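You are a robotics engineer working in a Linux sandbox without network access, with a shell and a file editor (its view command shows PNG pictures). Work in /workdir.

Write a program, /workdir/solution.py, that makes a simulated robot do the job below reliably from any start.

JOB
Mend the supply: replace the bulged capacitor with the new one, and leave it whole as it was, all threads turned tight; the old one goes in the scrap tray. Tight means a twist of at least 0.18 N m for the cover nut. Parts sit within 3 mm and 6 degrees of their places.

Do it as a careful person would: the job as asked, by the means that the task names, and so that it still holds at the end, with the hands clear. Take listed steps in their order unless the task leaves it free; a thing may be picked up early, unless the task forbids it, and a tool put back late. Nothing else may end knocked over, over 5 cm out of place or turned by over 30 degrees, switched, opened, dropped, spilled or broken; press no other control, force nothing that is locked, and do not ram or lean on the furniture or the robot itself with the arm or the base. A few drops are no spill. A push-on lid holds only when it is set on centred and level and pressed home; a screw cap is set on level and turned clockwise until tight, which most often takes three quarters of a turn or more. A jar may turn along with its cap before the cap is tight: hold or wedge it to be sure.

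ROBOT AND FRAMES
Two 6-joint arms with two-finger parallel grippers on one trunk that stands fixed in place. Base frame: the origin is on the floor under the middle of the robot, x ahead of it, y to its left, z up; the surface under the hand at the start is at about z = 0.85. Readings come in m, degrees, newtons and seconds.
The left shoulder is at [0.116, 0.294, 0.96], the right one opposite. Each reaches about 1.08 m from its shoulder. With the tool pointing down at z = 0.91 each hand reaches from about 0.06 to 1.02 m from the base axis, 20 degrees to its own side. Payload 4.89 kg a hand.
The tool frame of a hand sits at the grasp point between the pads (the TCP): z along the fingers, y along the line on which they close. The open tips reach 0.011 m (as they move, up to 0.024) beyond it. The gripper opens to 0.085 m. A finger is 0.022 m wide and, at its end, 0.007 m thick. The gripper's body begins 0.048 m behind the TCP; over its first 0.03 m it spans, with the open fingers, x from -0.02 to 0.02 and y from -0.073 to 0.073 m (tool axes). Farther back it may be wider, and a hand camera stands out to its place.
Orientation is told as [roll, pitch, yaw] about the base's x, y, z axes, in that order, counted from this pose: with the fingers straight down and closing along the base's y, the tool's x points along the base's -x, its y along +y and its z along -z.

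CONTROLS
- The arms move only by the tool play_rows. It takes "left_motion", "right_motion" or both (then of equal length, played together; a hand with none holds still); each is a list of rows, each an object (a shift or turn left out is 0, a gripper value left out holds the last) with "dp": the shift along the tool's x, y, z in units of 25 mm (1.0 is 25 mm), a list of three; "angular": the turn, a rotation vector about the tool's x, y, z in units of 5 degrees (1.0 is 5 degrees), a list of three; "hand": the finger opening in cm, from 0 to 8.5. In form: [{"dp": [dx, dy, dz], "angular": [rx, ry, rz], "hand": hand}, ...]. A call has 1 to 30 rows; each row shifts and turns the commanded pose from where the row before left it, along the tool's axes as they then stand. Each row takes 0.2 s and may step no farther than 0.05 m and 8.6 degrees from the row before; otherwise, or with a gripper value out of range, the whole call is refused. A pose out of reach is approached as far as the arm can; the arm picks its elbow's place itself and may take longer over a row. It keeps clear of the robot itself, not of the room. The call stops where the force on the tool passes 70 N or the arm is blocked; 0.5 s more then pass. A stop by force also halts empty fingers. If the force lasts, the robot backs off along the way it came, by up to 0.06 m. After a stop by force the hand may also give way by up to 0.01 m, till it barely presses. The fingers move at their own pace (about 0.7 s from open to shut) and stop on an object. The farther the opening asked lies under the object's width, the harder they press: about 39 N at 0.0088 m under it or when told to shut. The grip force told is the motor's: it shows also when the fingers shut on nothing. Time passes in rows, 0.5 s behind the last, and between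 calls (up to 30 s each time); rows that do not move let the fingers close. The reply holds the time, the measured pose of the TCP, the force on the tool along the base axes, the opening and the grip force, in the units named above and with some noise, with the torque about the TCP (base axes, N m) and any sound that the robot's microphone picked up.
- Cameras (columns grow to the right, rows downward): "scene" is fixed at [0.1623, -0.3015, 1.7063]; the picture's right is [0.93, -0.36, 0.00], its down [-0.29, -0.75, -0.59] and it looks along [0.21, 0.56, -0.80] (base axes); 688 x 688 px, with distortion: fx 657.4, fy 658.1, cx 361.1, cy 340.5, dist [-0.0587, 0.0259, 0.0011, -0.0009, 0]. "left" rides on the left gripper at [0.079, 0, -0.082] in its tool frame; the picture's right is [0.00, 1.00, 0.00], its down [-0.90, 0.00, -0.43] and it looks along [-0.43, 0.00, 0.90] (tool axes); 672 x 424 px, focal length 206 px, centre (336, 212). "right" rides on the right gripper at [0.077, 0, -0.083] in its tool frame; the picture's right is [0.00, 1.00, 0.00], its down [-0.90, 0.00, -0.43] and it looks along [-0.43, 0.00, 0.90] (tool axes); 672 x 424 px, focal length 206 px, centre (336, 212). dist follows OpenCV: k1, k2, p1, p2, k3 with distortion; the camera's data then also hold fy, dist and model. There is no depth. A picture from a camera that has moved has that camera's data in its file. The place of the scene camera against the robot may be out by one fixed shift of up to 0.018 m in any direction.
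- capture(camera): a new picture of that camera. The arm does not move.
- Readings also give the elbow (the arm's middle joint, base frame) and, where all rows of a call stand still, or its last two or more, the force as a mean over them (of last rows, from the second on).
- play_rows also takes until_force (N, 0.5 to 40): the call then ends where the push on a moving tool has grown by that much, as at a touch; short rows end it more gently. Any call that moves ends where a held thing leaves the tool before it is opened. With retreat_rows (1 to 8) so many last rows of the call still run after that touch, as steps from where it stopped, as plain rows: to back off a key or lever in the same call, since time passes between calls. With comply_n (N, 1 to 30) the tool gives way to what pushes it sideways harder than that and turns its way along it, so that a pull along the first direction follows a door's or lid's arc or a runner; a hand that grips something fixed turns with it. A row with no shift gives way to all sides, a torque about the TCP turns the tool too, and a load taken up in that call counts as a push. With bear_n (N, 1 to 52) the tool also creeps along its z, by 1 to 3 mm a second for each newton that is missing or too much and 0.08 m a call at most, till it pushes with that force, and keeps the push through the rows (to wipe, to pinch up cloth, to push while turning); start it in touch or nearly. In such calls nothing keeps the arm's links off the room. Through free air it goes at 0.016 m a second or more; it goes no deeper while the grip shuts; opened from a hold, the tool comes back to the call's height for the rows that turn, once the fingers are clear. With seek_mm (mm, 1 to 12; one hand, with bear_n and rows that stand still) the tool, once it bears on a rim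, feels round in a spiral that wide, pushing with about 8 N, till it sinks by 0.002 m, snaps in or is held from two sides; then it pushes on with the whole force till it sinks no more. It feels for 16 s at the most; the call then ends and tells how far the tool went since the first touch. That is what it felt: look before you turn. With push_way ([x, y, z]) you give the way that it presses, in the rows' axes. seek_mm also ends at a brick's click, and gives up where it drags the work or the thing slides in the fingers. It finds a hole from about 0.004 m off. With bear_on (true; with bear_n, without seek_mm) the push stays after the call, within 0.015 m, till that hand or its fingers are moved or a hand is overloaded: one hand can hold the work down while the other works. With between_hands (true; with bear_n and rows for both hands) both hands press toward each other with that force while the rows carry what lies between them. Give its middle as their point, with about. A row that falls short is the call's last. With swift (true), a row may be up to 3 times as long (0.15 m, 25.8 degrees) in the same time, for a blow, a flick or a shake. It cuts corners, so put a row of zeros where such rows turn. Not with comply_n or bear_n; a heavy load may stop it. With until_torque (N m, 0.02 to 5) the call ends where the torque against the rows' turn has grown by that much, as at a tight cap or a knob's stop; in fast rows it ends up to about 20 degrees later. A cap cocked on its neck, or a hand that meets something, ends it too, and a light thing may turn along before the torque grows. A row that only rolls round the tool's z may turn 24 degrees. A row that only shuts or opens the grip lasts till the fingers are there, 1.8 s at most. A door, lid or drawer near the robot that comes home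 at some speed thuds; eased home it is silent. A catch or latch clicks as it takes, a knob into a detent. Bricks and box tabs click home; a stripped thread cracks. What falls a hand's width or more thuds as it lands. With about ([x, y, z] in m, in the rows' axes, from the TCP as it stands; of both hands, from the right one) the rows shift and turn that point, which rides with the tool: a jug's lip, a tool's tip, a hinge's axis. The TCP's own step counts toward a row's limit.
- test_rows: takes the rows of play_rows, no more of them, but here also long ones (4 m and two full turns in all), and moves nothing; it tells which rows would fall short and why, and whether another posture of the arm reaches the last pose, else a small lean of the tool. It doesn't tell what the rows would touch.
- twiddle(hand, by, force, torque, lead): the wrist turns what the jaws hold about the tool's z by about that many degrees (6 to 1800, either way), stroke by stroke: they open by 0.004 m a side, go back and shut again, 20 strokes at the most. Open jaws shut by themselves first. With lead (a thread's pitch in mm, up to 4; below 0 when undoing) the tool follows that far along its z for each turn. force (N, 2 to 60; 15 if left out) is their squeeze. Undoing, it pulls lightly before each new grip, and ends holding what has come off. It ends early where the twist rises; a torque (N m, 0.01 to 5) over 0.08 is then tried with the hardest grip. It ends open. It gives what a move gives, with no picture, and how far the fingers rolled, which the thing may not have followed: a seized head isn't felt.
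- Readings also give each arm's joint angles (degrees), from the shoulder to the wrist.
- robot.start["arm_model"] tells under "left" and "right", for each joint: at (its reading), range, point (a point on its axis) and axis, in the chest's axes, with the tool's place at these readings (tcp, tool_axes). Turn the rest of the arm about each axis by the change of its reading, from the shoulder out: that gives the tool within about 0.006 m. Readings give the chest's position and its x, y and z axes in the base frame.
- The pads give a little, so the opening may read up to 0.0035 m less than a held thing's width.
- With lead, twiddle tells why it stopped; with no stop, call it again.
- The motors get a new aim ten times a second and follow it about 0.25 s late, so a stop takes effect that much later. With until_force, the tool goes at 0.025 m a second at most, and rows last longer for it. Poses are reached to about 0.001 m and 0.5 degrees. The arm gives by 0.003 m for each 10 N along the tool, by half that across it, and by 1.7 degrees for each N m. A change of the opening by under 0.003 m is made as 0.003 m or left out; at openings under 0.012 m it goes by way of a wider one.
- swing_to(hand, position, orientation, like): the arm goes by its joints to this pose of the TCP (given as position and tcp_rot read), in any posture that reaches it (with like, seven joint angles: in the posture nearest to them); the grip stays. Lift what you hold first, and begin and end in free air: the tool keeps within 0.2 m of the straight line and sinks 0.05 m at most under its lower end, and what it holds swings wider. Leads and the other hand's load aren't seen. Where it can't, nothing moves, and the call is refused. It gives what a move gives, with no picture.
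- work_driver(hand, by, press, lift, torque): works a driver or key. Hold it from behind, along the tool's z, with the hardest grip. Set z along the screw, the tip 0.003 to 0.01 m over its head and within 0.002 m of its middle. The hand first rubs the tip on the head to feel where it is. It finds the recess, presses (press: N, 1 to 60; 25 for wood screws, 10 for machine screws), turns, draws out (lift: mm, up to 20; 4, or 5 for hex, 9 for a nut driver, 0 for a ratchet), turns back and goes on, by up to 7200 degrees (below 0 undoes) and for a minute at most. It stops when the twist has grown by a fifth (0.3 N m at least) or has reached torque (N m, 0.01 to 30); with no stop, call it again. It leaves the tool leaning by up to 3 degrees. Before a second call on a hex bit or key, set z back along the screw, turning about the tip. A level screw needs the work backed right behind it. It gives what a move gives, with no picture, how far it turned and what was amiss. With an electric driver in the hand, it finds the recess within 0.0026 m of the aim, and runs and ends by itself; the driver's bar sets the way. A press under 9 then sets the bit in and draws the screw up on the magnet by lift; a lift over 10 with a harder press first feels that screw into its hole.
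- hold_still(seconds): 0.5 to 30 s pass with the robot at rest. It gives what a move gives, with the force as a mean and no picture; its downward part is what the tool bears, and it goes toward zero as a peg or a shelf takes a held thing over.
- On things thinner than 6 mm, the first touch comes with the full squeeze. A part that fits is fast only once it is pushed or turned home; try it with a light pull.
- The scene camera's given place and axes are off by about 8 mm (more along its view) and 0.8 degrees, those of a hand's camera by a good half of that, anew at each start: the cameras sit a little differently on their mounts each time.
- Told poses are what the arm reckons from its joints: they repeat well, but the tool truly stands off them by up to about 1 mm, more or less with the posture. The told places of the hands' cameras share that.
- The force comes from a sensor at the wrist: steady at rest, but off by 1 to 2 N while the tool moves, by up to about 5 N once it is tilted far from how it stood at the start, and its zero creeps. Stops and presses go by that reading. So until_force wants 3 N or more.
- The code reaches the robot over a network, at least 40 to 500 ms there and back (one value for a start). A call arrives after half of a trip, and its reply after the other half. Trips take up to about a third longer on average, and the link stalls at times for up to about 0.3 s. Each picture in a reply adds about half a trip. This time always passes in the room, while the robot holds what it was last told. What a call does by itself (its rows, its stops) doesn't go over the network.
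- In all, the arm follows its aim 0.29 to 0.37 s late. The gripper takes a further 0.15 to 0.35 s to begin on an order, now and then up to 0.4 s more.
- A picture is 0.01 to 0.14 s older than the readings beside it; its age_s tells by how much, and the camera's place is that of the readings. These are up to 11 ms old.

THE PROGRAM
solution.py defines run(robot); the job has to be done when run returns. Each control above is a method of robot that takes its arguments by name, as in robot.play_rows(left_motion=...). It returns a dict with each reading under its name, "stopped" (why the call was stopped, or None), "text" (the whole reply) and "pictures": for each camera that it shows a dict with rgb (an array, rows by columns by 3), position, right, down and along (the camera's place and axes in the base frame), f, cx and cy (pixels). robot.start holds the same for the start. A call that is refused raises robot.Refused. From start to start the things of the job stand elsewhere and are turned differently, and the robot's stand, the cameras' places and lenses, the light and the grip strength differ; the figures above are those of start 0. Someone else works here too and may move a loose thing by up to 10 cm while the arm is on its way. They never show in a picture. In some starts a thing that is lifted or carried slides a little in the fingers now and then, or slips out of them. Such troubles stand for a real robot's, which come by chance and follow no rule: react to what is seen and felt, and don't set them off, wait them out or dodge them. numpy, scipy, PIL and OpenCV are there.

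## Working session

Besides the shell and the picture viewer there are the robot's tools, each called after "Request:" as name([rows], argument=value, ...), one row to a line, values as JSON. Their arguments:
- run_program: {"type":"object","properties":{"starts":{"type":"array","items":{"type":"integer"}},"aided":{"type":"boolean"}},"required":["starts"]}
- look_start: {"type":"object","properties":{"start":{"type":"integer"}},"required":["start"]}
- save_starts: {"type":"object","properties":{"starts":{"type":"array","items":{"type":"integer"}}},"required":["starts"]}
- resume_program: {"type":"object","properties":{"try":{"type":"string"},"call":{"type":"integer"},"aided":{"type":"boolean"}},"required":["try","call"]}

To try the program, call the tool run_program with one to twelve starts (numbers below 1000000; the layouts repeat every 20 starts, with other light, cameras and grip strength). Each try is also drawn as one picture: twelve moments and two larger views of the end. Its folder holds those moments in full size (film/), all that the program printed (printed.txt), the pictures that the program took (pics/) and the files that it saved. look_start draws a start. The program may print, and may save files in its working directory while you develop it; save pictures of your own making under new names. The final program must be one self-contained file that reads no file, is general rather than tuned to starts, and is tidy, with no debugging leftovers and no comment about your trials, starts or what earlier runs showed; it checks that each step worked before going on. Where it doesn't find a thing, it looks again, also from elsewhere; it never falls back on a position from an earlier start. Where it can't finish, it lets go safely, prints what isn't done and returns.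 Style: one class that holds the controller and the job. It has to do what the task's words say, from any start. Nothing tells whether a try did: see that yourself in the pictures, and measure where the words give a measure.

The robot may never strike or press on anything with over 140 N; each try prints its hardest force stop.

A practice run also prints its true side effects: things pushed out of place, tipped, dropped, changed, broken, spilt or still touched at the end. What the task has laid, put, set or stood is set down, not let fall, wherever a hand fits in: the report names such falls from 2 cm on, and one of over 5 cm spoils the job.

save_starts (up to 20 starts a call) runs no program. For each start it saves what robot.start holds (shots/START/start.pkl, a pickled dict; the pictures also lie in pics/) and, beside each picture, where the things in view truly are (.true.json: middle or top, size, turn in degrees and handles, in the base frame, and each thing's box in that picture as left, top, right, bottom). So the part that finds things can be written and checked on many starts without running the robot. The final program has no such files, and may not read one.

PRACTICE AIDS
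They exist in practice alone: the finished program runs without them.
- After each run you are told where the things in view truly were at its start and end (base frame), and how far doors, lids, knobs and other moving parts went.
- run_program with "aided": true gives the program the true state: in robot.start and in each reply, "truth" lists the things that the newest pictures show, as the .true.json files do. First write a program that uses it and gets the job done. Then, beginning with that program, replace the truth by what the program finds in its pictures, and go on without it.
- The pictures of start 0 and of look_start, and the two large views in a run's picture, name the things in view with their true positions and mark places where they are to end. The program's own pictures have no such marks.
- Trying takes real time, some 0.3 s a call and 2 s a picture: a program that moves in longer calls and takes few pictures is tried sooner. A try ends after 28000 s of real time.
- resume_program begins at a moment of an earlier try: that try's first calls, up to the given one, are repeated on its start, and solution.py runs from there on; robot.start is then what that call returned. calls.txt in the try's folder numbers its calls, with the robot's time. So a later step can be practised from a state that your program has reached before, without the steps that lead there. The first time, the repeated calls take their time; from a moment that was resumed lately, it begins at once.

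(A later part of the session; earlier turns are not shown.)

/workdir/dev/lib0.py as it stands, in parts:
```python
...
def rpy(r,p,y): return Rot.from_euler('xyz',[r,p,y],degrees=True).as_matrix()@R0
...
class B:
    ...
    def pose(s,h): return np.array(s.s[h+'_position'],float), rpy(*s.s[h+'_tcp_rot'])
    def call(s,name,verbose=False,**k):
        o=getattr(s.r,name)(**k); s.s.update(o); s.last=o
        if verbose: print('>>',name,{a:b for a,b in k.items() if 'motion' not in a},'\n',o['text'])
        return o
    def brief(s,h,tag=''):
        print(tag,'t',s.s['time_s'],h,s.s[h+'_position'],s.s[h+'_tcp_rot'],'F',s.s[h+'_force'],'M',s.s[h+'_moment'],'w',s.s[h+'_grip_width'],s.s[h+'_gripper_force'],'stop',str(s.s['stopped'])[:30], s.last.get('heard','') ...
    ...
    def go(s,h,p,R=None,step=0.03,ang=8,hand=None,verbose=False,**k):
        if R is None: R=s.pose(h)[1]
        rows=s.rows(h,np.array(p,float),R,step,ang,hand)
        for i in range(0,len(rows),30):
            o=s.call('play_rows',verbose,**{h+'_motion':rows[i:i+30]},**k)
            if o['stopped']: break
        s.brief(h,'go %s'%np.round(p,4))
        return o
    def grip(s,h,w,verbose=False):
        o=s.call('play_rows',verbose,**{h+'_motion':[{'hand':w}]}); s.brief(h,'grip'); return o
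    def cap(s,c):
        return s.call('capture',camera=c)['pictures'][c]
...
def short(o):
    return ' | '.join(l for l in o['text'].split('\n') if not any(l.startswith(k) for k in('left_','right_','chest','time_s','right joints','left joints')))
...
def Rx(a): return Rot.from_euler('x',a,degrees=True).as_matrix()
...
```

Request:
resume_program(try="003_start8", call=42, aided=true)

```text
start 8: the program ran to its end; ended at 506 s after 44 calls; force stops 0; side effects: none; picture: runs/010_start8/film.png
truly, at the start (base frame, m): capacitor cover middle [0.466, 0.01, 0.908], turned -90.0 degrees; smoothing capacitor middle [0.466, 0.056, 0.89], turned -90.0 degrees; new capacitor middle [0.456, -0.234, 0.862], turned 175.0 degrees; smoothing capacitor middle [0.466, -0.036, 0.89], turned -90.0 degrees; cover nut middle [0.466, 0.092, 0.928], turned -90.0 degrees; cover nut middle [0.466, -0.072, 0.928], turned -90.0 degrees; bulged capacitor middle [0.466, 0.01, 0.89], turned -90.0 degrees; scrap tray top [0.463, 0.216, 0.854], turned -74.0 degrees; tester switch middle [0.655, -0.263, 0.908], slid to 0.0 (shut 0.0, open 0.014); print key middle [0.681, 0.285, 0.907], slid to -0.0 (shut 0.0, open 0.002); printer switch middle [0.683, 0.217, 0.913], slid to 0.0 (shut 0.0, open 0.014); tester start key middle [0.658, -0.215, 0.902], slid to -0.0 (shut 0.0, open 0.002); tester dial middle [0.718, -0.225, 0.909], turned to 0.0 degrees (shut 0.0, open 120.0); tester cover middle [0.664, -0.128, 0.92], turned to -0.0 degrees (shut 0.0, open 100.0); printer lid middle [0.753, 0.25, 0.908], turned to -0.0 degrees (shut 0.0, open 100.0); small foam holder middle [0.566, -0.202, 0.86], turned -117.0 degrees
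truly, at the end (base frame, m): capacitor cover middle [0.466, 0.01, 0.908], turned -90.0 degrees; smoothing capacitor middle [0.466, 0.056, 0.89], turned -90.0 degrees; new capacitor middle [0.456, -0.234, 0.862], turned 175.0 degrees; smoothing capacitor middle [0.466, -0.036, 0.89], turned -90.0 degrees; cover nut middle [0.466, 0.092, 0.928], turned -90.0 degrees; cover nut middle [0.466, -0.072, 0.928], turned -105.0 degrees; bulged capacitor middle [0.466, 0.01, 0.89], turned -90.0 degrees; scrap tray top [0.463, 0.216, 0.854], turned -74.0 degrees; small foam holder middle [0.566, -0.202, 0.86], turned -117.0 degrees; parts scale tare button middle [0.639, -0.005, 0.869], slid to -0.0 (shut 0.0, open 0.002); tester cover middle [0.664, -0.128, 0.92], turned to -0.0 degrees (shut 0.0, open 100.0); tester start key middle [0.658, -0.215, 0.902], slid to -0.0 (shut 0.0, open 0.002); print key middle [0.681, 0.285, 0.907], slid to -0.0 (shut 0.0, open 0.002); printer switch middle [0.683, 0.217, 0.913], slid to 0.0 (shut 0.0, open 0.014); tester switch middle [0.655, -0.263, 0.908], slid to 0.0 (shut 0.0, open 0.014); capacitor tester middle [0.71, -0.19, 0.9], turned -90.0 degrees
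truly, parts that move: tester switch slides from 0 (shut) to 14 (open) mm: 0 at the start, 0 to 0 on the way, 0 at the end; print key slides from 0 (shut) to 2 (open) mm: -0 at the start, -0 to -0 on the way, -0 at the end; printer switch slides from 0 (shut) to 14 (open) mm: 0 at the start, 0 to 0 on the way, 0 at the end; tester start key slides from 0 (shut) to 2 (open) mm: -0 at the start, -0 to -0 on the way, -0 at the end; tester dial turns from 0 (shut) to 120 (open) degrees: 0 at the start, 0 to 0 on the way, 0 at the end; tester cover turns from 0 (shut) to 100 (open) degrees: -0 at the start, -0 to -0 on the way, -0 at the end; printer lid turns from 0 (shut) to 100 (open) degrees: -0 at the start, -0 to -0 on the way, -0 at the end; parts scale tare button slides from 0 (shut) to 2 (open) mm: -0 at the start, -0 to -0 on the way, -0 at the end
0.0] w 0.026 42.2 stop stopped in row 13 (right hand) 

  up t 312.9 right [0.4662, -0.074, 0.9687] [-0.2, -0.2, -0.2] F [0.3, 0.0, -1.2] M [0.0, 0.05, -0.02] w 0.026 42.5 stop None 
(0, 0) t 317.5 right [0.4665, -0.0721, 0.9555] [-0.2, -0.1, 0.3] F [0.0, 0.0, -0.1] M [-0.02, 0.02, -0.02] w 0.026 42.6 stop stopped in row 12 (right hand) 

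fingers rolled: 1030.0 | strokes: 7
 t 384.5 right [0.4659, -0.0726, 0.9544] [0.4, 0.4, -129.9] F [0.3, 0.3, 0.0] M [-0.04, 0.05, -0.02] w 0.0384 0.1 stop None 
[[0.466, 0.092, 0.928], [0.466, -0.072, 0.93]]
[([0.466, 0.092, 0.928], -90.0), ([0.466, -0.072, 0.93], -43.0)]
fingers rolled: 900.0 | strokes: 6
 t 450.5 right [0.4663, -0.0724, 0.954] [-0.1, 0.1, -129.7] F [0.5, -0.3, 0.0] M [0.04, 0.11, -0.02] w 0.0384 0.0 stop None 
[[0.466, 0.092, 0.928], [0.466, -0.072, 0.928]]
[([0.466, 0.092, 0.928], -90.0), ([0.466, -0.072, 0.928], 136.0)]
fingers rolled: 227.0 | strokes: 4 | stopped: the twist at the wrist rose to the torque asked for
 t 488.0 right [0.4667, -0.072, 0.9549] [0.2, -0.3, 46.5] F [0.1, -0.2, -0.3] M [0.02, 0.04, -0.01] w 0.0384 0.2 stop the twist at the wrist rose to 
[[0.466, 0.092, 0.928], [0.466, -0.072, 0.928]]
[([0.466, 0.092, 0.928], -90.0), ([0.466, -0.072, 0.928], -99.0)]
grip t 490.1 right [0.4667, -0.072, 0.955] [0.2, -0.3, 46.5] F [1.0, -0.1, 0.0] M [0.05, 0.04, -0.02] w 0.0256 42.6 stop None 
 t 491.9 right [0.4667, -0.072, 0.955] [0.2, -0.3, 45.7] F [-0.1, -0.6, -0.1] M [0.01, 0.01, 0.17] w 0.0256 42.2 stop None 

 t 493.7 right [0.4667, -0.072, 0.955] [0.2, -0.3, 45.0] F [0.3, -0.2, -0.4] M [0.0, 0.02, 0.18] w 0.0256 42.6 stop None 

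 t 495.5 right [0.4667, -0.072, 0.955] [0.2, -0.3, 43.8] F [0.3, -0.2, 0.0] M [0.01, 0.07, 0.17] w 0.0256 42.5 stop None 

 t 497.2 right [0.4667, -0.072, 0.955] [0.1, -0.3, 43.0] F [0.0, 0.1, 0.1] M [-0.18, -0.03, 0.15] w 0.0256 43.0 stop None 

 t 499.0 right [0.4667, -0.0721, 0.9549] [0.1, -0.3, 41.7] F [0.0, -0.8, 0.5] M [-0.09, 0.02, 0.14] w 0.0256 43.1 stop None 

 t 500.8 right [0.4667, -0.072, 0.9549] [0.1, -0.3, 40.9] F [0.3, 0.4, 0.0] M [-0.07, -0.01, 0.24] w 0.0256 42.9 stop None 

 t 502.6 right [0.4667, -0.0721, 0.9549] [0.2, -0.3, 40.0] F [-0.6, -0.6, 0.1] M [0.14, 0.04, 0.14] w 0.0256 43.0 stop None 

 t 504.4 right [0.4667, -0.0721, 0.9549] [0.2, -0.3, 38.9] F [0.1, 0.3, 0.0] M [-0.09, -0.09, 0.26] w 0.0256 42.1 stop None 

grip t 505.9 right [0.4668, -0.072, 0.955] [0.2, -0.3, 38.6] F [0.0, 0.1, 0.0] M [-0.01, 0.03, 0.01] w 0.0404 0.0 stop None
```

```bash
cd /workdir; cut -c1-190 runs/010_start8/printed.txt | grep '[a-z0-9]' | head -22
```

```text
j7 -153.5 None
unwound t 268.6 right [0.4658, -0.0722, 0.999] [-0.1, 0.0, 0.3] F [-0.1, 0.2, -0.3] M [-0.03, -0.01, -0.01] w 0.026 42.5 stop None 
[26.1, 7.0, 0.0, 104.1, 111.0, 90.1, 25.8]
(6, 0) t 272.9 right [0.4724, -0.0721, 0.9598] [-0.1, 0.0, -0.1] F [0.4, 0.6, 0.7] M [-0.07, 0.05, 0.0] w 0.026 42.6 stop stopped in row 10 (right hand) 
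  up t 274.0 right [0.4725, -0.0722, 0.9681] [-0.1, 0.0, -0.1] F [0.5, -0.1, -0.2] M [0.02, 0.08, -0.02] w 0.026 42.7 stop None 
(0, 3) t 278.1 right [0.4662, -0.0702, 0.9593] [-0.1, 0.0, -0.1] F [0.8, -0.1, 0.2] M [-0.05, 0.11, -0.01] w 0.026 42.9 stop stopped in row 10 (right hand) 
  up t 279.2 right [0.4659, -0.0696, 0.968] [-0.1, 0.0, -0.1] F [0.4, -0.1, -1.0] M [0.01, 0.08, -0.02] w 0.026 42.3 stop None 
(0, 2) t 283.4 right [0.4665, -0.0711, 0.9581] [-0.1, 0.0, -0.1] F [0.1, -0.4, 1.2] M [-0.08, -0.01, -0.02] w 0.026 42.4 stop stopped in row 11 (right hand) 
  up t 284.6 right [0.466, -0.0701, 0.9686] [-0.1, 0.0, -0.1] F [0.5, 0.2, -1.0] M [-0.03, 0.09, -0.03] w 0.026 42.9 stop None 
(0, -2) t 288.9 right [0.467, -0.0736, 0.9579] [0.6, 0.1, -0.1] F [-0.1, 2.8, 0.8] M [0.05, 0.02, 0.01] w 0.026 43.1 stop stopped in row 11 (right hand) 
  up t 290.1 right [0.4664, -0.0745, 0.9684] [0.4, 0.2, -0.1] F [-0.1, 0.1, -0.8] M [-0.01, 0.0, -0.02] w 0.026 43.1 stop None 
(2, 0) t 294.2 right [0.4679, -0.0726, 0.9581] [-0.1, 0.0, -0.1] F [0.0, 0.0, 0.5] M [0.0, 0.08, 0.0] w 0.026 42.9 stop stopped in row 11 (right hand) 
  up t 295.5 right [0.468, -0.0726, 0.9682] [-0.1, 0.0, -0.1] F [0.2, 0.3, -1.2] M [-0.04, 0.05, -0.02] w 0.026 42.9 stop None 
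(-2, 0) t 299.9 right [0.4653, -0.0729, 0.9585] [-0.1, -0.2, 0.4] F [1.3, -0.1, 0.6] M [0.0, 0.01, 0.0] w 0.026 43.4 stop stopped in row 12 (right hand) 
  up t 301.0 right [0.464, -0.0723, 0.9672] [-0.1, -0.2, 0.4] F [0.1, -0.1, -0.7] M [0.01, 0.02, -0.02] w 0.026 42.5 stop None 
(0, 1) t 305.8 right [0.4669, -0.0724, 0.9549] [-0.2, -0.2, -0.1] F [-0.1, -0.7, -0.1] M [-0.05, 0.04, -0.03] w 0.026 43.1 stop stopped in row 14 (right hand) 
  up t 307.0 right [0.4665, -0.0713, 0.968] [0.3, 0.0, -0.2] F [0.4, 0.2, -0.9] M [-0.05, 0.07, -0.02] w 0.026 42.8 stop None 
(0, -1) t 311.7 right [0.4667, -0.0725, 0.9549] [-0.1, -0.1, -0.2] F [0.6, 0.5, 0.4] M [0.06, 0.13, 0.0] w 0.026 42.2 stop stopped in row 13 (right hand) 
  up t 312.9 right [0.4662, -0.074, 0.9687] [-0.2, -0.2, -0.2] F [0.3, 0.0, -1.2] M [0.0, 0.05, -0.02] w 0.026 42.5 stop None 
(0, 0) t 317.5 right [0.4665, -0.0721, 0.9555] [-0.2, -0.1, 0.3] F [0.0, 0.0, -0.1] M [-0.02, 0.02, -0.02] w 0.026 42.6 stop stopped in row 12 (right hand) 
fingers rolled: 1030.0 | strokes: 7
 t 384.5 right [0.4659, -0.0726, 0.9544] [0.4, 0.4, -129.9] F [0.3, 0.3, 0.0] M [-0.04, 0.05, -0.02] w 0.0384 0.1 stop None 
```

```bash
cd /workdir; tail -1 runs/010_start8/calls.txt; cat dev/lib0.py > solution.py; cat >> solution.py <<'E'
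def run(robot):
    o=robot.hold_still(seconds=0.5); robot.start.update(o)
    b=B(robot); h='right'
    def nut():
        b.cap(h); return [(t['centre'][2],t['yaw']) for t in b.s['truth'] if 'nut' in t['name'] and t['centre'][1]<0]
    b.go(h,[0.4663,-0.0723,0.9455],rpy(0,0,100))
    b.grip(h,0)
    b.call('play_rows',right_motion=[{'angular':[0,0,-1]}]*8); b.brief(h); print(nut())
    for k in range(24):
        o=b.call('play_rows',right_motion=[{'angular':[0,0,0.8]}]+[{}]*3)
        print(b.s['right_tcp_rot'][2],b.s['right_moment'],b.s['right_force'],nut(),short(o))
        if abs(b.s['right_moment'][2])>1.2 or 'crack' in o['text']: break
    b.grip(h,4); print(nut())
E
```

```text
86 505.9 s play_rows
```

Request:
resume_program(try="010_start8", call=86, aided=true)

```text
start 8: the program ran to its end; ended at 574 s after 55 calls; force stops 0; side effects: none; picture: runs/011_start8/film.png
truly, at the start (base frame, m): capacitor cover middle [0.466, 0.01, 0.908], turned -90.0 degrees; smoothing capacitor middle [0.466, 0.056, 0.89], turned -90.0 degrees; new capacitor middle [0.456, -0.234, 0.862], turned 175.0 degrees; smoothing capacitor middle [0.466, -0.036, 0.89], turned -90.0 degrees; cover nut middle [0.466, 0.092, 0.928], turned -90.0 degrees; cover nut middle [0.466, -0.072, 0.928], turned -90.0 degrees; bulged capacitor middle [0.466, 0.01, 0.89], turned -90.0 degrees; scrap tray top [0.463, 0.216, 0.854], turned -74.0 degrees; tester switch middle [0.655, -0.263, 0.908], slid to 0.0 (shut 0.0, open 0.014); print key middle [0.681, 0.285, 0.907], slid to -0.0 (shut 0.0, open 0.002); printer switch middle [0.683, 0.217, 0.913], slid to 0.0 (shut 0.0, open 0.014); tester start key middle [0.658, -0.215, 0.902], slid to -0.0 (shut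 0.0, open 0.002); tester dial middle [0.718, -0.225, 0.909], turned to 0.0 degrees (shut 0.0, open 120.0); tester cover middle [0.664, -0.128, 0.92], turned to -0.0 degrees (shut 0.0, open 100.0); printer lid middle [0.753, 0.25, 0.908], turned to -0.0 degrees (shut 0.0, open 100.0); small foam holder middle [0.566, -0.202, 0.86], turned -117.0 degrees
truly, at the end (base frame, m): capacitor cover middle [0.466, 0.01, 0.908], turned -90.0 degrees; smoothing capacitor middle [0.466, 0.056, 0.89], turned -90.0 degrees; new capacitor middle [0.456, -0.234, 0.862], turned 175.0 degrees; smoothing capacitor middle [0.466, -0.036, 0.89], turned -90.0 degrees; cover nut middle [0.466, 0.092, 0.928], turned -90.0 degrees; cover nut middle [0.466, -0.072, 0.928], turned -122.0 degrees; bulged capacitor middle [0.466, 0.01, 0.89], turned -90.0 degrees; scrap tray top [0.463, 0.216, 0.854], turned -74.0 degrees; small foam holder middle [0.566, -0.202, 0.86], turned -117.0 degrees; parts scale tare button middle [0.639, -0.005, 0.869], slid to -0.0 (shut 0.0, open 0.002); tester cover middle [0.664, -0.128, 0.92], turned to -0.0 degrees (shut 0.0, open 100.0); tester start key middle [0.658, -0.215, 0.902], slid to -0.0 (shut 0.0, open 0.002); print key middle [0.681, 0.285, 0.907], slid to -0.0 (shut 0.0, open 0.002); printer switch middle [0.683, 0.217, 0.913], slid to 0.0 (shut 0.0, open 0.014); tester switch middle [0.655, -0.263, 0.908], slid to 0.0 (shut 0.0, open 0.014); capacitor tester middle [0.71, -0.19, 0.9], turned -90.0 degrees
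truly, parts that move: tester switch slides from 0 (shut) to 14 (open) mm: 0 at the start, 0 to 0 on the way, 0 at the end; print key slides from 0 (shut) to 2 (open) mm: -0 at the start, -0 to -0 on the way, -0 at the end; printer switch slides from 0 (shut) to 14 (open) mm: 0 at the start, 0 to 0 on the way, 0 at the end; tester start key slides from 0 (shut) to 2 (open) mm: -0 at the start, -0 to -0 on the way, -0 at the end; tester dial turns from 0 (shut) to 120 (open) degrees: 0 at the start, 0 to 0 on the way, 0 at the end; tester cover turns from 0 (shut) to 100 (open) degrees: -0 at the start, -0 to -0 on the way, -0 at the end; printer lid turns from 0 (shut) to 100 (open) degrees: -0 at the start, -0 to -0 on the way, -0 at the end; parts scale tare button slides from 0 (shut) to 2 (open) mm: -0 at the start, -0 to -0 on the way, -0 at the end
go [ 0.4663 -0.0723  0.9455] t 509.9 right [0.4663, -0.0724, 0.9451] [0.2, 0.0, 100.0] F [-0.1, -0.1, 0.6] M [0.01, -0.01, -0.01] w 0.0404 0.1 stop None 
grip t 511.7 right [0.4662, -0.0725, 0.9452] [0.2, 0.0, 99.9] F [-2.0, -0.5, 2.0] M [-0.09, 0.07, 0.04] w 0.026 43.0 stop None 
 t 514.3 right [0.4662, -0.0725, 0.9452] [0.1, 0.1, 139.9] F [-0.5, -0.7, 1.9] M [-0.01, 0.06, -0.04] w 0.0252 42.9 stop None 
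[(0.928, -75.0)]
135.9 [-0.06, 0.09, -0.03] [0.0, -1.0, 1.1] [(0.928, -79.0)] 
131.9 [0.05, 0.02, -0.04] [-0.5, -0.5, 1.7] [(0.928, -83.0)] 
128.1 [-0.18, 0.2, 0.06] [1.7, 0.6, 0.4] [(0.928, -87.0)] 
124.1 [-0.19, 0.06, 0.04] [-0.7, -0.3, 1.7] [(0.928, -90.0)] 
120.2 [-0.03, 0.05, 0.07] [-0.2, -0.7, 1.6] [(0.928, -94.0)] 
116.3 [-0.16, 0.11, 0.11] [-0.6, -0.5, 1.7] [(0.928, -98.0)] 
112.3 [0.0, 0.18, 0.21] [1.3, 0.2, 0.5] [(0.928, -102.0)] 
108.5 [-0.14, 0.18, 0.23] [1.1, 0.5, 0.0] [(0.928, -105.0)] 
104.5 [-0.03, 0.09, 0.21] [-0.5, -1.0, 1.7] [(0.928, -109.0)] 
100.4 [-0.04, -0.02, 0.26] [-1.2, -0.8, 1.2] [(0.928, -113.0)] 
96.5 [0.03, -0.09, 0.24] [-0.7, -0.6, 1.0] [(0.928, -115.0)] 
92.5 [-0.05, -0.11, 0.29] [1.2, 0.1, 0.4] [(0.928, -118.0)] 
88.3 [0.01, -0.04, 0.26] [-2.1, -0.1, 2.0] [(0.928, -119.0)] 
84.4 [-0.12, -0.12, 0.16] [0.9, 0.5, -0.2] [(0.928, -119.0)] 
80.2 [0.16, 0.17, 0.09] [1.5, 0.0, -0.2] [(0.928, -120.0)] 
76.2 [0.01, 0.25, 0.07] [1.2, 0.5, 0.1] [(0.928, -120.0)] 
72.1 [-0.08, -0.19, 0.12] [-0.5, 0.3, 0.0] [(0.928, -120.0)] 
68.2 [-0.07, -0.16, 0.24] [0.3, 0.6, 0.1] [(0.928, -120.0)] 
64.2 [0.15, 0.28, 0.11] [0.4, -0.7, 1.2] [(0.928, -121.0)] 
60.3 [0.04, 0.17, 0.13] [1.4, -0.8, 0.3] [(0.928, -121.0)] 
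56.2 [-0.07, 0.05, 0.01] [1.8, 0.0, 0.2] [(0.928, -121.0)] 
52.3 [0.02, -0.01, 0.16] [0.0, 0.4, 0.3] [(0.928, -121.0)] 
48.3 [0.13, 0.2, 0.13] [0.0, -0.5, 0.1] [(0.928, -122.0)] 
44.4 [-0.23, -0.04, 0.25] [0.8, 0.2, -0.3] [(0.928, -122.0)] 
grip t 573.7 right [0.4664, -0.0723, 0.9451] [0.1, 0.1, 43.7] F [0.2, -0.4, -0.2] M [0.05, 0.05, -0.01] w 0.04 0.1 stop None 
[(0.928, -122.0)]
```

```bash
cd /workdir; tail -1 runs/011_start8/calls.txt; cat dev/lib0.py > solution.py; cat >> solution.py <<'E'
def run(robot):
    o=robot.hold_still(seconds=0.5); robot.start.update(o)
    b=B(robot); h='right'
    def nut():
        b.cap(h); return [(t['centre'][2],t['yaw']) for t in b.s['truth'] if 'nut' in t['name'] and t['centre'][1]<0]
    def mz(n=5):
        v=[]
        for i in range(n):
            b.call('play_rows',right_motion=[{}]); v.append(b.s['right_moment'][2])
        return v
    o=b.call('twiddle',hand=h,by=90,force=60,torque=0.6); print(short(o)); b.brief(h); print(nut())
    b.go(h,[0.4663,-0.0723,0.9455],rpy(0,0,0))
    b.grip(h,0)
    for k in range(6):
        b.call('play_rows',right_motion=[{'angular':[0,0,-1.6]}]); print('undo',b.s['right_tcp_rot'][2],mz(3),nut())
    for k in range(14):
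        b.call('play_rows',right_motion=[{'angular':[0,0,1]}]); print('do',b.s['right_tcp_rot'][2],mz(),nut())
    o=b.call('hold_still',seconds=2); b.brief(h)
    o=b.call('hold_still',seconds=2); b.brief(h)
    b.grip(h,3.6)
    b.go(h,[0.4663,-0.0723,0.9455],rpy(0,0,-130)); print(b.s['right_joint angles'])
    for k in range(10):
        rows=[{'hand':0}]+[{'angular':[0,0,-4.8],'dp':[0,0,-0.0007/15/0.025]}]*12
        o=b.call('play_rows',right_motion=rows); b.brief(h,'stroke'); print(short(o),nut())
        if k>=5:
            o=b.call('play_rows',right_motion=[{'dp':[0,0,-0.08]}]*4,until_force=4); b.brief(h,'pull'); 
            if not o['stopped']: break
        rows=[{'hand':3.6}]+[{'angular':[0,0,4.8]}]*12
        o=b.call('play_rows',right_motion=rows); b.brief(h,'back')
E
```

```text
141 574.0 s capture
```

Request:
resume_program(try="011_start8", call=141, aided=true)

```text
start 8: the program ran to its end; ended at 814 s after 163 calls; force stops 0; side effects: ps nut2 is still touched; picture: runs/012_start8/film.png
truly, at the start (base frame, m): capacitor cover middle [0.466, 0.01, 0.908], turned -90.0 degrees; smoothing capacitor middle [0.466, 0.056, 0.89], turned -90.0 degrees; new capacitor middle [0.456, -0.234, 0.862], turned 175.0 degrees; smoothing capacitor middle [0.466, -0.036, 0.89], turned -90.0 degrees; cover nut middle [0.466, 0.092, 0.928], turned -90.0 degrees; cover nut middle [0.466, -0.072, 0.928], turned -90.0 degrees; bulged capacitor middle [0.466, 0.01, 0.89], turned -90.0 degrees; scrap tray top [0.463, 0.216, 0.854], turned -74.0 degrees; tester switch middle [0.655, -0.263, 0.908], slid to 0.0 (shut 0.0, open 0.014); print key middle [0.681, 0.285, 0.907], slid to -0.0 (shut 0.0, open 0.002); printer switch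 middle [0.683, 0.217, 0.913], slid to 0.0 (shut 0.0, open 0.014); tester start key middle [0.658, -0.215, 0.902], slid to -0.0 (shut 0.0, open 0.002); tester dial middle [0.718, -0.225, 0.909], turned to 0.0 degrees (shut 0.0, open 120.0); tester cover middle [0.664, -0.128, 0.92], turned to -0.0 degrees (shut 0.0, open 100.0); printer lid middle [0.753, 0.25, 0.908], turned to -0.0 degrees (shut 0.0, open 100.0); small foam holder middle [0.566, -0.202, 0.86], turned -117.0 degrees
truly, at the end (base frame, m): capacitor cover middle [0.466, 0.01, 0.908], turned -90.0 degrees; smoothing capacitor middle [0.466, 0.056, 0.89], turned -90.0 degrees; new capacitor middle [0.456, -0.234, 0.862], turned 175.0 degrees; smoothing capacitor middle [0.466, -0.036, 0.89], turned -90.0 degrees; cover nut middle [0.466, 0.092, 0.928], turned -90.0 degrees; cover nut middle [0.466, -0.071, 0.94], turned 22.0 degrees; bulged capacitor middle [0.466, 0.01, 0.89], turned -90.0 degrees; scrap tray top [0.463, 0.216, 0.854], turned -74.0 degrees; small foam holder middle [0.566, -0.202, 0.86], turned -117.0 degrees; parts scale tare button middle [0.639, -0.005, 0.869], slid to -0.0 (shut 0.0, open 0.002); tester cover middle [0.664, -0.128, 0.92], turned to -0.0 degrees (shut 0.0, open 100.0); tester start key middle [0.658, -0.215, 0.902], slid to -0.0 (shut 0.0, open 0.002); print key middle [0.681, 0.285, 0.907], slid to -0.0 (shut 0.0, open 0.002); printer switch middle [0.683, 0.217, 0.913], slid to 0.0 (shut 0.0, open 0.014); tester switch middle [0.655, -0.263, 0.908], slid to 0.0 (shut 0.0, open 0.014); capacitor tester middle [0.71, -0.19, 0.9], turned -90.0 degrees
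truly, parts that move: tester switch slides from 0 (shut) to 14 (open) mm: 0 at the start, 0 to 0 on the way, 0 at the end; print key slides from 0 (shut) to 2 (open) mm: -0 at the start, -0 to -0 on the way, -0 at the end; printer switch slides from 0 (shut) to 14 (open) mm: 0 at the start, 0 to 0 on the way, 0 at the end; tester start key slides from 0 (shut) to 2 (open) mm: -0 at the start, -0 to -0 on the way, -0 at the end; tester dial turns from 0 (shut) to 120 (open) degrees: 0 at the start, 0 to 0 on the way, 0 at the end; tester cover turns from 0 (shut) to 100 (open) degrees: -0 at the start, -0 to -0 on the way, -0 at the end; printer lid turns from 0 (shut) to 100 (open) degrees: -0 at the start, -0 to -0 on the way, -0 at the end; parts scale tare button slides from 0 (shut) to 2 (open) mm: -0 at the start, -0 to -0 on the way, -0 at the end
0725, 0.9469] [0.0, 0.2, 158.1] F [0.6, -2.7, 2.2] M [0.05, 0.11, -0.05] w 0.0256 42.9 stop None 
 [(0.929, 165.0)]
back t 750.8 right [0.4672, -0.0723, 0.9459] [0.1, 0.2, -130.1] F [0.2, 0.2, 0.1] M [-0.01, 0.03, -0.02] w 0.036 0.0 stop None 
stroke t 754.8 right [0.467, -0.0727, 0.9466] [-0.1, 0.2, 157.9] F [0.9, -2.6, 2.9] M [0.0, 0.13, -0.06] w 0.026 42.6 stop None 
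 [(0.929, 93.0)]
back t 759.5 right [0.4668, -0.0719, 0.9459] [0.2, 0.0, -130.3] F [0.5, 0.0, 0.4] M [-0.01, 0.09, -0.03] w 0.0364 0.0 stop None 
stroke t 763.7 right [0.467, -0.0726, 0.9467] [0.2, 0.2, 157.9] F [0.3, -2.4, 2.4] M [-0.12, 0.13, -0.05] w 0.026 42.6 stop None 
 [(0.93, 22.0)]
back t 768.6 right [0.4668, -0.0719, 0.9464] [0.1, 0.3, -130.0] F [0.0, 0.1, 0.4] M [-0.02, 0.01, -0.02] w 0.036 0.1 stop None 
stroke t 772.9 right [0.467, -0.0727, 0.9471] [0.0, 0.1, 157.9] F [1.2, -3.2, 2.9] M [0.1, 0.04, -0.05] w 0.0256 43.2 stop None 
 [(0.93, -50.0)]
back t 778.1 right [0.4665, -0.0721, 0.9461] [0.2, -0.1, -130.1] F [0.1, 0.6, 0.2] M [-0.09, 0.01, -0.02] w 0.0364 0.1 stop None 
stroke t 782.2 right [0.4669, -0.0725, 0.9469] [0.2, 0.1, 158.1] F [0.3, -2.5, 2.4] M [-0.08, 0.01, -0.05] w 0.0252 43.0 stop None 
 [(0.931, -122.0)]
back t 786.8 right [0.4666, -0.0717, 0.9456] [0.0, 0.2, -130.3] F [-0.1, 0.2, -0.1] M [-0.03, -0.01, -0.02] w 0.036 0.1 stop None 
stroke t 791.0 right [0.4672, -0.0727, 0.9461] [-0.1, 0.3, 158.1] F [1.2, -2.5, 0.4] M [-0.04, 0.04, -0.05] w 0.0256 42.7 stop None 
 [(0.932, 166.0)]
pull t 793.0 right [0.4672, -0.0727, 0.9461] [-0.1, 0.3, 158.1] F [0.8, 0.0, 0.3] M [-0.04, 0.03, -0.01] w 0.0256 42.8 stop stopped in row 3 (right hand): 
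back t 796.8 right [0.4668, -0.0718, 0.9464] [0.3, 0.2, -130.0] F [0.7, 0.1, -0.4] M [-0.01, 0.11, -0.02] w 0.036 0.0 stop None 
stroke t 801.0 right [0.4672, -0.0726, 0.9471] [0.1, 0.1, 157.9] F [0.9, -2.0, 2.7] M [-0.07, 0.05, -0.05] w 0.0256 42.8 stop None 
 [(0.932, 94.0)]
pull t 802.9 right [0.4672, -0.0726, 0.9471] [0.1, 0.1, 158.1] F [0.2, -0.2, 0.0] M [-0.04, 0.03, -0.02] w 0.0256 42.8 stop stopped in row 3 (right hand): 
back t 806.9 right [0.4667, -0.0716, 0.9472] [-0.1, 0.0, -130.2] F [0.6, 0.3, 0.1] M [-0.05, 0.1, -0.03] w 0.0364 0.1 stop None 
stroke t 811.1 right [0.4669, -0.0722, 0.9477] [0.0, 0.4, 158.0] F [0.9, -2.4, 2.7] M [-0.04, 0.06, -0.04] w 0.0256 42.2 stop None 
 [(0.933, 22.0)]
pull t 813.4 right [0.4669, -0.072, 0.9553] [-0.1, 0.3, 157.7] F [0.0, -0.1, -0.3] M [0.02, 0.01, -0.03] w 0.0256 43.0 stop None
```

```bash
cd /workdir; cut -c1-150 runs/012_start8/printed.txt | grep '[a-z0-9]' | head -38
```

```text
fingers rolled: 90.0 | strokes: 2
 t 585.3 right [0.4663, -0.0727, 0.9449] [-0.1, 0.1, -46.3] F [0.5, 0.1, 0.0] M [-0.03, 0.08, -0.01] w 0.038 0.1 stop None 
[(0.928, -124.0)]
go [ 0.4663 -0.0723  0.9455] t 588.0 right [0.4662, -0.0716, 0.9459] [0.0, 0.1, 0.2] F [0.4, 0.0, -0.2] M [-0.01, 0.07, -0.01] w 0.038 0.0 stop None 
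grip t 589.6 right [0.4662, -0.0722, 0.9462] [-0.1, 0.1, 0.3] F [-0.4, -2.7, 0.5] M [0.06, -0.06, 0.0] w 0.0252 42.6 stop None 
undo 7.6 [-0.11, -0.11, -0.05] [(0.928, -123.0)]
undo 15.6 [-0.05, 0.09, -0.05] [(0.928, -123.0)]
undo 23.4 [-0.18, -0.01, -0.06] [(0.928, -122.0)]
undo 31.5 [-0.2, -0.18, -0.16] [(0.928, -116.0)]
undo 39.7 [-0.02, -0.17, -0.07] [(0.928, -108.0)]
undo 47.9 [-0.15, -0.13, -0.03] [(0.928, -100.0)]
do 43.9 [-0.01, -0.07, 0.0, 0.04, -0.07] [(0.928, -101.0)]
do 38.8 [-0.01, -0.06, -0.09, -0.03, 0.04] [(0.928, -105.0)]
do 33.8 [0.19, -0.05, -0.03, -0.01, 0.09] [(0.928, -109.0)]
do 28.9 [0.26, 0.12, 0.18, -0.06, 0.22] [(0.928, -113.0)]
do 23.4 [0.18, 0.0, 0.13, 0.0, -0.07] [(0.928, -113.0)]
do 18.8 [0.15, -0.02, -0.1, -0.12, -0.12] [(0.928, -113.0)]
do 13.9 [-0.01, -0.04, -0.11, 0.0, -0.09] [(0.928, -113.0)]
do 8.8 [0.11, 0.15, 0.15, 0.15, -0.04] [(0.928, -115.0)]
do 4.0 [0.0, 0.11, 0.21, 0.25, -0.06] [(0.928, -118.0)]
do -0.9 [0.1, 0.23, 0.2, 0.04, 0.16] [(0.928, -120.0)]
do -6.0 [0.06, -0.05, 0.06, 0.02, 0.02] [(0.928, -121.0)]
do -11.2 [-0.04, -0.04, 0.06, -0.13, -0.01] [(0.928, -121.0)]
do -16.3 [0.06, -0.15, -0.22, -0.23, -0.19] [(0.928, -121.0)]
do -21.2 [0.22, 0.07, 0.05, -0.1, -0.01] [(0.928, -121.0)]
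 t 732.4 right [0.4664, -0.0723, 0.9461] [-0.2, 0.0, -21.7] F [0.0, -3.7, 0.3] M [-0.27, 0.12, -0.02] w 0.0256 42.7 stop None 
 t 735.2 right [0.4664, -0.0723, 0.9461] [-0.2, 0.0, -21.7] F [1.8, -2.4, 0.2] M [-0.11, 0.07, 0.1] w 0.0256 43.0 stop None 
grip t 738.1 right [0.4664, -0.0724, 0.9451] [-0.2, 0.0, -21.7] F [0.0, 0.3, 0.5] M [-0.05, 0.02, -0.02] w 0.036 0.0 stop None 
go [ 0.4663 -0.0723  0.9455] t 741.9 right [0.4668, -0.0724, 0.9464] [0.0, 0.0, -130.1] F [0.5, -0.1, 0.4] M [0.01, 0.09, -0.02] w 0.036 0.0 stop None
[26.0, 10.1, 0.0, 108.9, 119.1, 90.0, 156.1]
stroke t 745.9 right [0.4666, -0.0725, 0.9469] [0.0, 0.2, 158.1] F [0.6, -2.7, 2.2] M [0.05, 0.11, -0.05] w 0.0256 42.9 stop None 
 [(0.929, 165.0)]
back t 750.8 right [0.4672, -0.0723, 0.9459] [0.1, 0.2, -130.1] F [0.2, 0.2, 0.1] M [-0.01, 0.03, -0.02] w 0.036 0.0 stop None 
stroke t 754.8 right [0.467, -0.0727, 0.9466] [-0.1, 0.2, 157.9] F [0.9, -2.6, 2.9] M [0.0, 0.13, -0.06] w 0.026 42.6 stop None 
 [(0.929, 93.0)]
back t 759.5 right [0.4668, -0.0719, 0.9459] [0.2, 0.0, -130.3] F [0.5, 0.0, 0.4] M [-0.01, 0.09, -0.03] w 0.0364 0.0 stop None 
stroke t 763.7 right [0.467, -0.0726, 0.9467] [0.2, 0.2, 157.9] F [0.3, -2.4, 2.4] M [-0.12, 0.13, -0.05] w 0.026 42.6 stop None 
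 [(0.93, 22.0)]
```

```bash
cd /workdir; tail -1 runs/012_start8/calls.txt; cat dev/lib0.py > solution.py; cat >> solution.py <<'E'
def run(robot):
    o=robot.hold_still(seconds=0.5); robot.start.update(o)
    b=B(robot); h='right'
    def nut():
        b.cap(h); return [(t['centre'][2],t['yaw']) for t in b.s['truth'] if 'nut' in t['name'] and t['centre'][1]<0]
    b.go(h,[0.4665,-0.0722,0.9555],rpy(0,0,158)); print(nut())
    o=b.call('play_rows',right_motion=[{'dp':[0,0,0.04]}]*14,until_force=4); b.brief(h,'down'); print(nut())
    def stroke(n,per,tq=None):
        rows=[{'hand':0}]+[{'angular':[0,0,per/5],'dp':[0,0,0.0007*per/360/0.025]}]*n
        y0=b.s['right_tcp_rot'][2]
        o=b.call('play_rows',right_motion=rows,**({'until_torque':tq} if tq else {})); b.brief(h,'stroke %s %s %s'%(n,per,tq)); print('  ',short(o)[:140],nut())
        return o
    def back():
        a=(158-b.s['right_tcp_rot'][2])%360; n=int(np.ceil(a/24))
        b.call('play_rows',right_motion=[{'hand':3.6}]+[{'angular':[0,0,-a/n/5]}]*n)
    for k in range(9):
        o=stroke(12,24,0.12)
        if o['stopped']: break
        back()
    for n,per,tq in [(10,3,0.18),(10,3,0.25),(10,6,0.3),(10,12,0.35),(10,24,0.4),(10,24,None),(20,3,None)]:
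        back(); stroke(n,per,tq)
    back()
E
```

```text
304 813.4 s play_rows
```

Request:
resume_program(try="012_start8", call=304, aided=true)

```text
start 8: the program ran to its end; ended at 933 s after 50 calls; force stops 0; side effects: none; picture: runs/013_start8/film.png
truly, at the start (base frame, m): capacitor cover middle [0.466, 0.01, 0.908], turned -90.0 degrees; smoothing capacitor middle [0.466, 0.056, 0.89], turned -90.0 degrees; new capacitor middle [0.456, -0.234, 0.862], turned 175.0 degrees; smoothing capacitor middle [0.466, -0.036, 0.89], turned -90.0 degrees; cover nut middle [0.466, 0.092, 0.928], turned -90.0 degrees; cover nut middle [0.466, -0.072, 0.928], turned -90.0 degrees; bulged capacitor middle [0.466, 0.01, 0.89], turned -90.0 degrees; scrap tray top [0.463, 0.216, 0.854], turned -74.0 degrees; tester switch middle [0.655, -0.263, 0.908], slid to 0.0 (shut 0.0, open 0.014); print key middle [0.681, 0.285, 0.907], slid to -0.0 (shut 0.0, open 0.002); printer switch middle [0.683, 0.217, 0.913], slid to 0.0 (shut 0.0, open 0.014); tester start key middle [0.658, -0.215, 0.902], slid to -0.0 (shut 0.0, open 0.002); tester dial middle [0.718, -0.225, 0.909], turned to 0.0 degrees (shut 0.0, open 120.0); tester cover middle [0.664, -0.128, 0.92], turned to -0.0 degrees (shut 0.0, open 100.0); printer lid middle [0.753, 0.25, 0.908], turned to -0.0 degrees (shut 0.0, open 100.0); small foam holder middle [0.566, -0.202, 0.86], turned -117.0 degrees
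truly, at the end (base frame, m): capacitor cover middle [0.466, 0.01, 0.908], turned -90.0 degrees; smoothing capacitor middle [0.466, 0.056, 0.89], turned -90.0 degrees; new capacitor middle [0.456, -0.234, 0.862], turned 175.0 degrees; smoothing capacitor middle [0.466, -0.036, 0.89], turned -90.0 degrees; cover nut middle [0.466, 0.092, 0.928], turned -90.0 degrees; cover nut middle [0.466, -0.072, 0.928], turned -16.0 degrees; bulged capacitor middle [0.466, 0.01, 0.89], turned -90.0 degrees; scrap tray top [0.463, 0.216, 0.854], turned -74.0 degrees; small foam holder middle [0.566, -0.202, 0.86], turned -117.0 degrees; parts scale tare button middle [0.639, -0.005, 0.869], slid to -0.0 (shut 0.0, open 0.002); tester cover middle [0.664, -0.128, 0.92], turned to -0.0 degrees (shut 0.0, open 100.0); tester start key middle [0.658, -0.215, 0.902], slid to -0.0 (shut 0.0, open 0.002); print key middle [0.681, 0.285, 0.907], slid to -0.0 (shut 0.0, open 0.002); printer switch middle [0.683, 0.217, 0.913], slid to 0.0 (shut 0.0, open 0.014); tester switch middle [0.655, -0.263, 0.908], slid to 0.0 (shut 0.0, open 0.014); capacitor tester middle [0.71, -0.19, 0.9], turned -90.0 degrees
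truly, parts that move: tester switch slides from 0 (shut) to 14 (open) mm: 0 at the start, 0 to 0 on the way, 0 at the end; print key slides from 0 (shut) to 2 (open) mm: -0 at the start, -0 to -0 on the way, -0 at the end; printer switch slides from 0 (shut) to 14 (open) mm: 0 at the start, 0 to 0 on the way, 0 at the end; tester start key slides from 0 (shut) to 2 (open) mm: -0 at the start, -0 to -0 on the way, -0 at the end; tester dial turns from 0 (shut) to 120 (open) degrees: 0 at the start, 0 to 0 on the way, 0 at the end; tester cover turns from 0 (shut) to 100 (open) degrees: -0 at the start, -0 to -0 on the way, -0 at the end; printer lid turns from 0 (shut) to 100 (open) degrees: -0 at the start, -0 to -0 on the way, -0 at the end; parts scale tare button slides from 0 (shut) to 2 (open) mm: -0 at the start, -0 to -0 on the way, -0 at the end
.06, -0.16, 0.0] w 0.0256 42.3 stop None 
    [(0.93, 22.0)]
stroke 12 24 0.12 t 871.2 right [0.4664, -0.0724, 0.9472] [-0.1, -0.1, -129.9] F [0.1, 1.0, -2.3] M [-0.21, -0.17, -0.01] w 0.026 42.9 stop None 
    [(0.929, 94.0)]
stroke 12 24 0.12 t 881.5 right [0.466, -0.0729, 0.9472] [-0.1, 0.2, -130.3] F [0.0, 0.6, -2.7] M [-0.03, 0.01, -0.06] w 0.0256 41.7 stop None 
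    [(0.928, 167.0)]
stroke 12 24 0.12 t 890.6 right [0.4658, -0.0723, 0.948] [0.1, 0.1, 12.3] F [-0.5, -1.1, 0.9] M [0.13, 0.12, -0.18] w 0.0256 42.8 stop stopped in row 8 (right hand): 
   stopped in row 8 (right hand): the torque grew by the amount asked; the commanded pose is now the measured one [(0.928, 21.0)]
stroke 10 3 0.18 t 896.4 right [0.4661, -0.0722, 0.9483] [0.1, -0.3, 155.8] F [-1.6, -0.6, 1.4] M [-0.04, -0.02, -0.2] w 0.026 43.1 stop stopped in row 4 (right hand): 
   stopped in row 4 (right hand): the torque grew by the amount asked; the commanded pose is now the measured one [(0.928, 19.0)]
stroke 10 3 0.25 t 901.1 right [0.4662, -0.0722, 0.9485] [0.1, -0.3, 152.6] F [-0.5, 0.4, -0.2] M [0.09, -0.09, -0.24] w 0.026 43.0 stop stopped in row 4 (right hand): 
   stopped in row 4 (right hand): the torque grew by the amount asked; the commanded pose is now the measured one [(0.928, 13.0)]
stroke 10 6 0.3 t 905.6 right [0.4661, -0.0724, 0.9487] [0.1, -0.3, 150.8] F [-0.6, 0.4, 0.3] M [0.01, -0.03, -0.31] w 0.0256 42.9 stop stopped in row 4 (right hand): 
   stopped in row 4 (right hand): the torque grew by the amount asked; the commanded pose is now the measured one [(0.928, 7.0)]
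stroke 10 12 0.35 t 910.0 right [0.4661, -0.0724, 0.9489] [0.0, -0.3, 143.2] F [0.7, 0.1, 0.1] M [-0.01, 0.1, -0.39] w 0.0256 42.2 stop stopped in row 4 (right hand): 
   stopped in row 4 (right hand): the torque grew by the amount asked; the commanded pose is now the measured one [(0.928, -2.0)]
stroke 10 24 0.4 t 914.3 right [0.4661, -0.0724, 0.949] [0.0, -0.3, 132.3] F [-0.7, 0.0, -0.4] M [0.09, -0.13, -0.32] w 0.0256 42.7 stop stopped in row 4 (right hand): 
   stopped in row 4 (right hand): the torque grew by the amount asked; the commanded pose is now the measured one [(0.928, 5.0)]
stroke 10 24 None t 920.3 right [0.4661, -0.0725, 0.9489] [0.0, 0.2, -80.0] F [0.0, 0.4, 0.4] M [-0.05, 0.01, 0.35] w 0.026 42.4 stop None 
    [(0.928, -14.0)]
stroke 20 3 None t 930.3 right [0.466, -0.0719, 0.9491] [0.0, -0.4, 97.7] F [-0.2, 2.7, -0.1] M [0.03, 0.01, 0.3] w 0.026 42.8 stop None 
    [(0.928, -16.0)]
```

```bash
cd /workdir; cut -c1-150 runs/013_start8/printed.txt | grep '[a-z0-9]' | head -18
```

```text
go [ 0.4665 -0.0722  0.9555] t 816.0 right [0.4661, -0.0722, 0.9555] [-0.1, -0.4, 158.2] F [0.2, 0.3, 0.2] M [-0.03, 0.02, -0.02] w 0.0256 42.5 stop N
[(0.94, 22.0)]
down t 819.2 right [0.4669, -0.0726, 0.9481] [0.0, -0.3, 158.2] F [0.9, -0.1, 1.0] M [0.03, 0.04, -0.01] w 0.0256 43.0 stop stopped in row 9 (right ha
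[(0.933, 22.0)]
stroke 12 24 0.12 t 823.8 right [0.4667, -0.0719, 0.9473] [0.0, 0.1, -130.1] F [3.5, 1.6, -2.5] M [-0.01, 0.02, 0.0] w 0.0256 42.9 stop None 
    [(0.932, 94.0)]
stroke 12 24 0.12 t 833.4 right [0.4661, -0.0726, 0.9477] [-0.1, 0.1, -129.7] F [0.3, -0.4, 0.0] M [0.07, 0.05, -0.01] w 0.0256 42.4 stop None 
    [(0.931, 166.0)]
stroke 12 24 0.12 t 842.4 right [0.4662, -0.0725, 0.9474] [-0.1, 0.1, -130.0] F [0.2, 0.3, 0.0] M [-0.03, 0.03, 0.0] w 0.0256 42.4 stop None 
    [(0.931, -122.0)]
stroke 12 24 0.12 t 851.6 right [0.4662, -0.0724, 0.9475] [0.0, 0.1, -129.9] F [0.3, 0.5, -2.4] M [-0.02, -0.01, -0.03] w 0.0256 42.6 stop None 
    [(0.93, -50.0)]
stroke 12 24 0.12 t 861.2 right [0.4662, -0.0725, 0.9477] [-0.1, 0.0, -130.0] F [-0.4, 0.2, 0.5] M [-0.06, -0.16, 0.0] w 0.0256 42.3 stop None 
    [(0.93, 22.0)]
stroke 12 24 0.12 t 871.2 right [0.4664, -0.0724, 0.9472] [-0.1, -0.1, -129.9] F [0.1, 1.0, -2.3] M [-0.21, -0.17, -0.01] w 0.026 42.9 stop None 
    [(0.929, 94.0)]
stroke 12 24 0.12 t 881.5 right [0.466, -0.0729, 0.9472] [-0.1, 0.2, -130.3] F [0.0, 0.6, -2.7] M [-0.03, 0.01, -0.06] w 0.0256 41.7 stop None 
    [(0.928, 167.0)]
```

```bash
cd /workdir
cat dev/lib0.py > solution.py; cat >> solution.py <<'E'
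def run(robot):
    b=B(robot); b.brief=lambda *a,**k:None
    T=robot.start['truth']
    g=lambda n:[t for t in T if n in t['name']]
    C=np.array(g('capacitor cover')[0]['centre']); C[2]=0
    b.go('left',[0.45,0.48,1.15],rpy(0,0,0),step=0.045)
    for h,sg in (('right',1),('left',-1)):
        P=[([0.05,-0.12*sg,1.12],0,0),([0.06,0,0.99],0,0),([0.04,0.03*sg,1.0],30*sg,0),([0.04,-0.03*sg,1.02],-25*sg,0),([0,-0.05*sg,1.0],0,-90*sg),(None,0,0),([0,0.05*sg,1.0],0,90*sg),([-0.05,0,1.01],0,170*sg),(None,0,80*sg)]
        for d,t,y in P:
            if d is None: b.go(h,b.pose(h)[0],rpy(0,0,y)); continue
            o=b.go(h,C+d,Rx(t)@rpy(0,0,y),step=0.04); b.cap(h)
            print(h,b.s[h+'_position'],b.s[h+'_tcp_rot'],b.s[h+'_joint angles'],short(o))
        b.go(h,[0.45,-0.48*sg,1.15],rpy(0,0,0),step=0.045)
E
```

```text
(no output)
```

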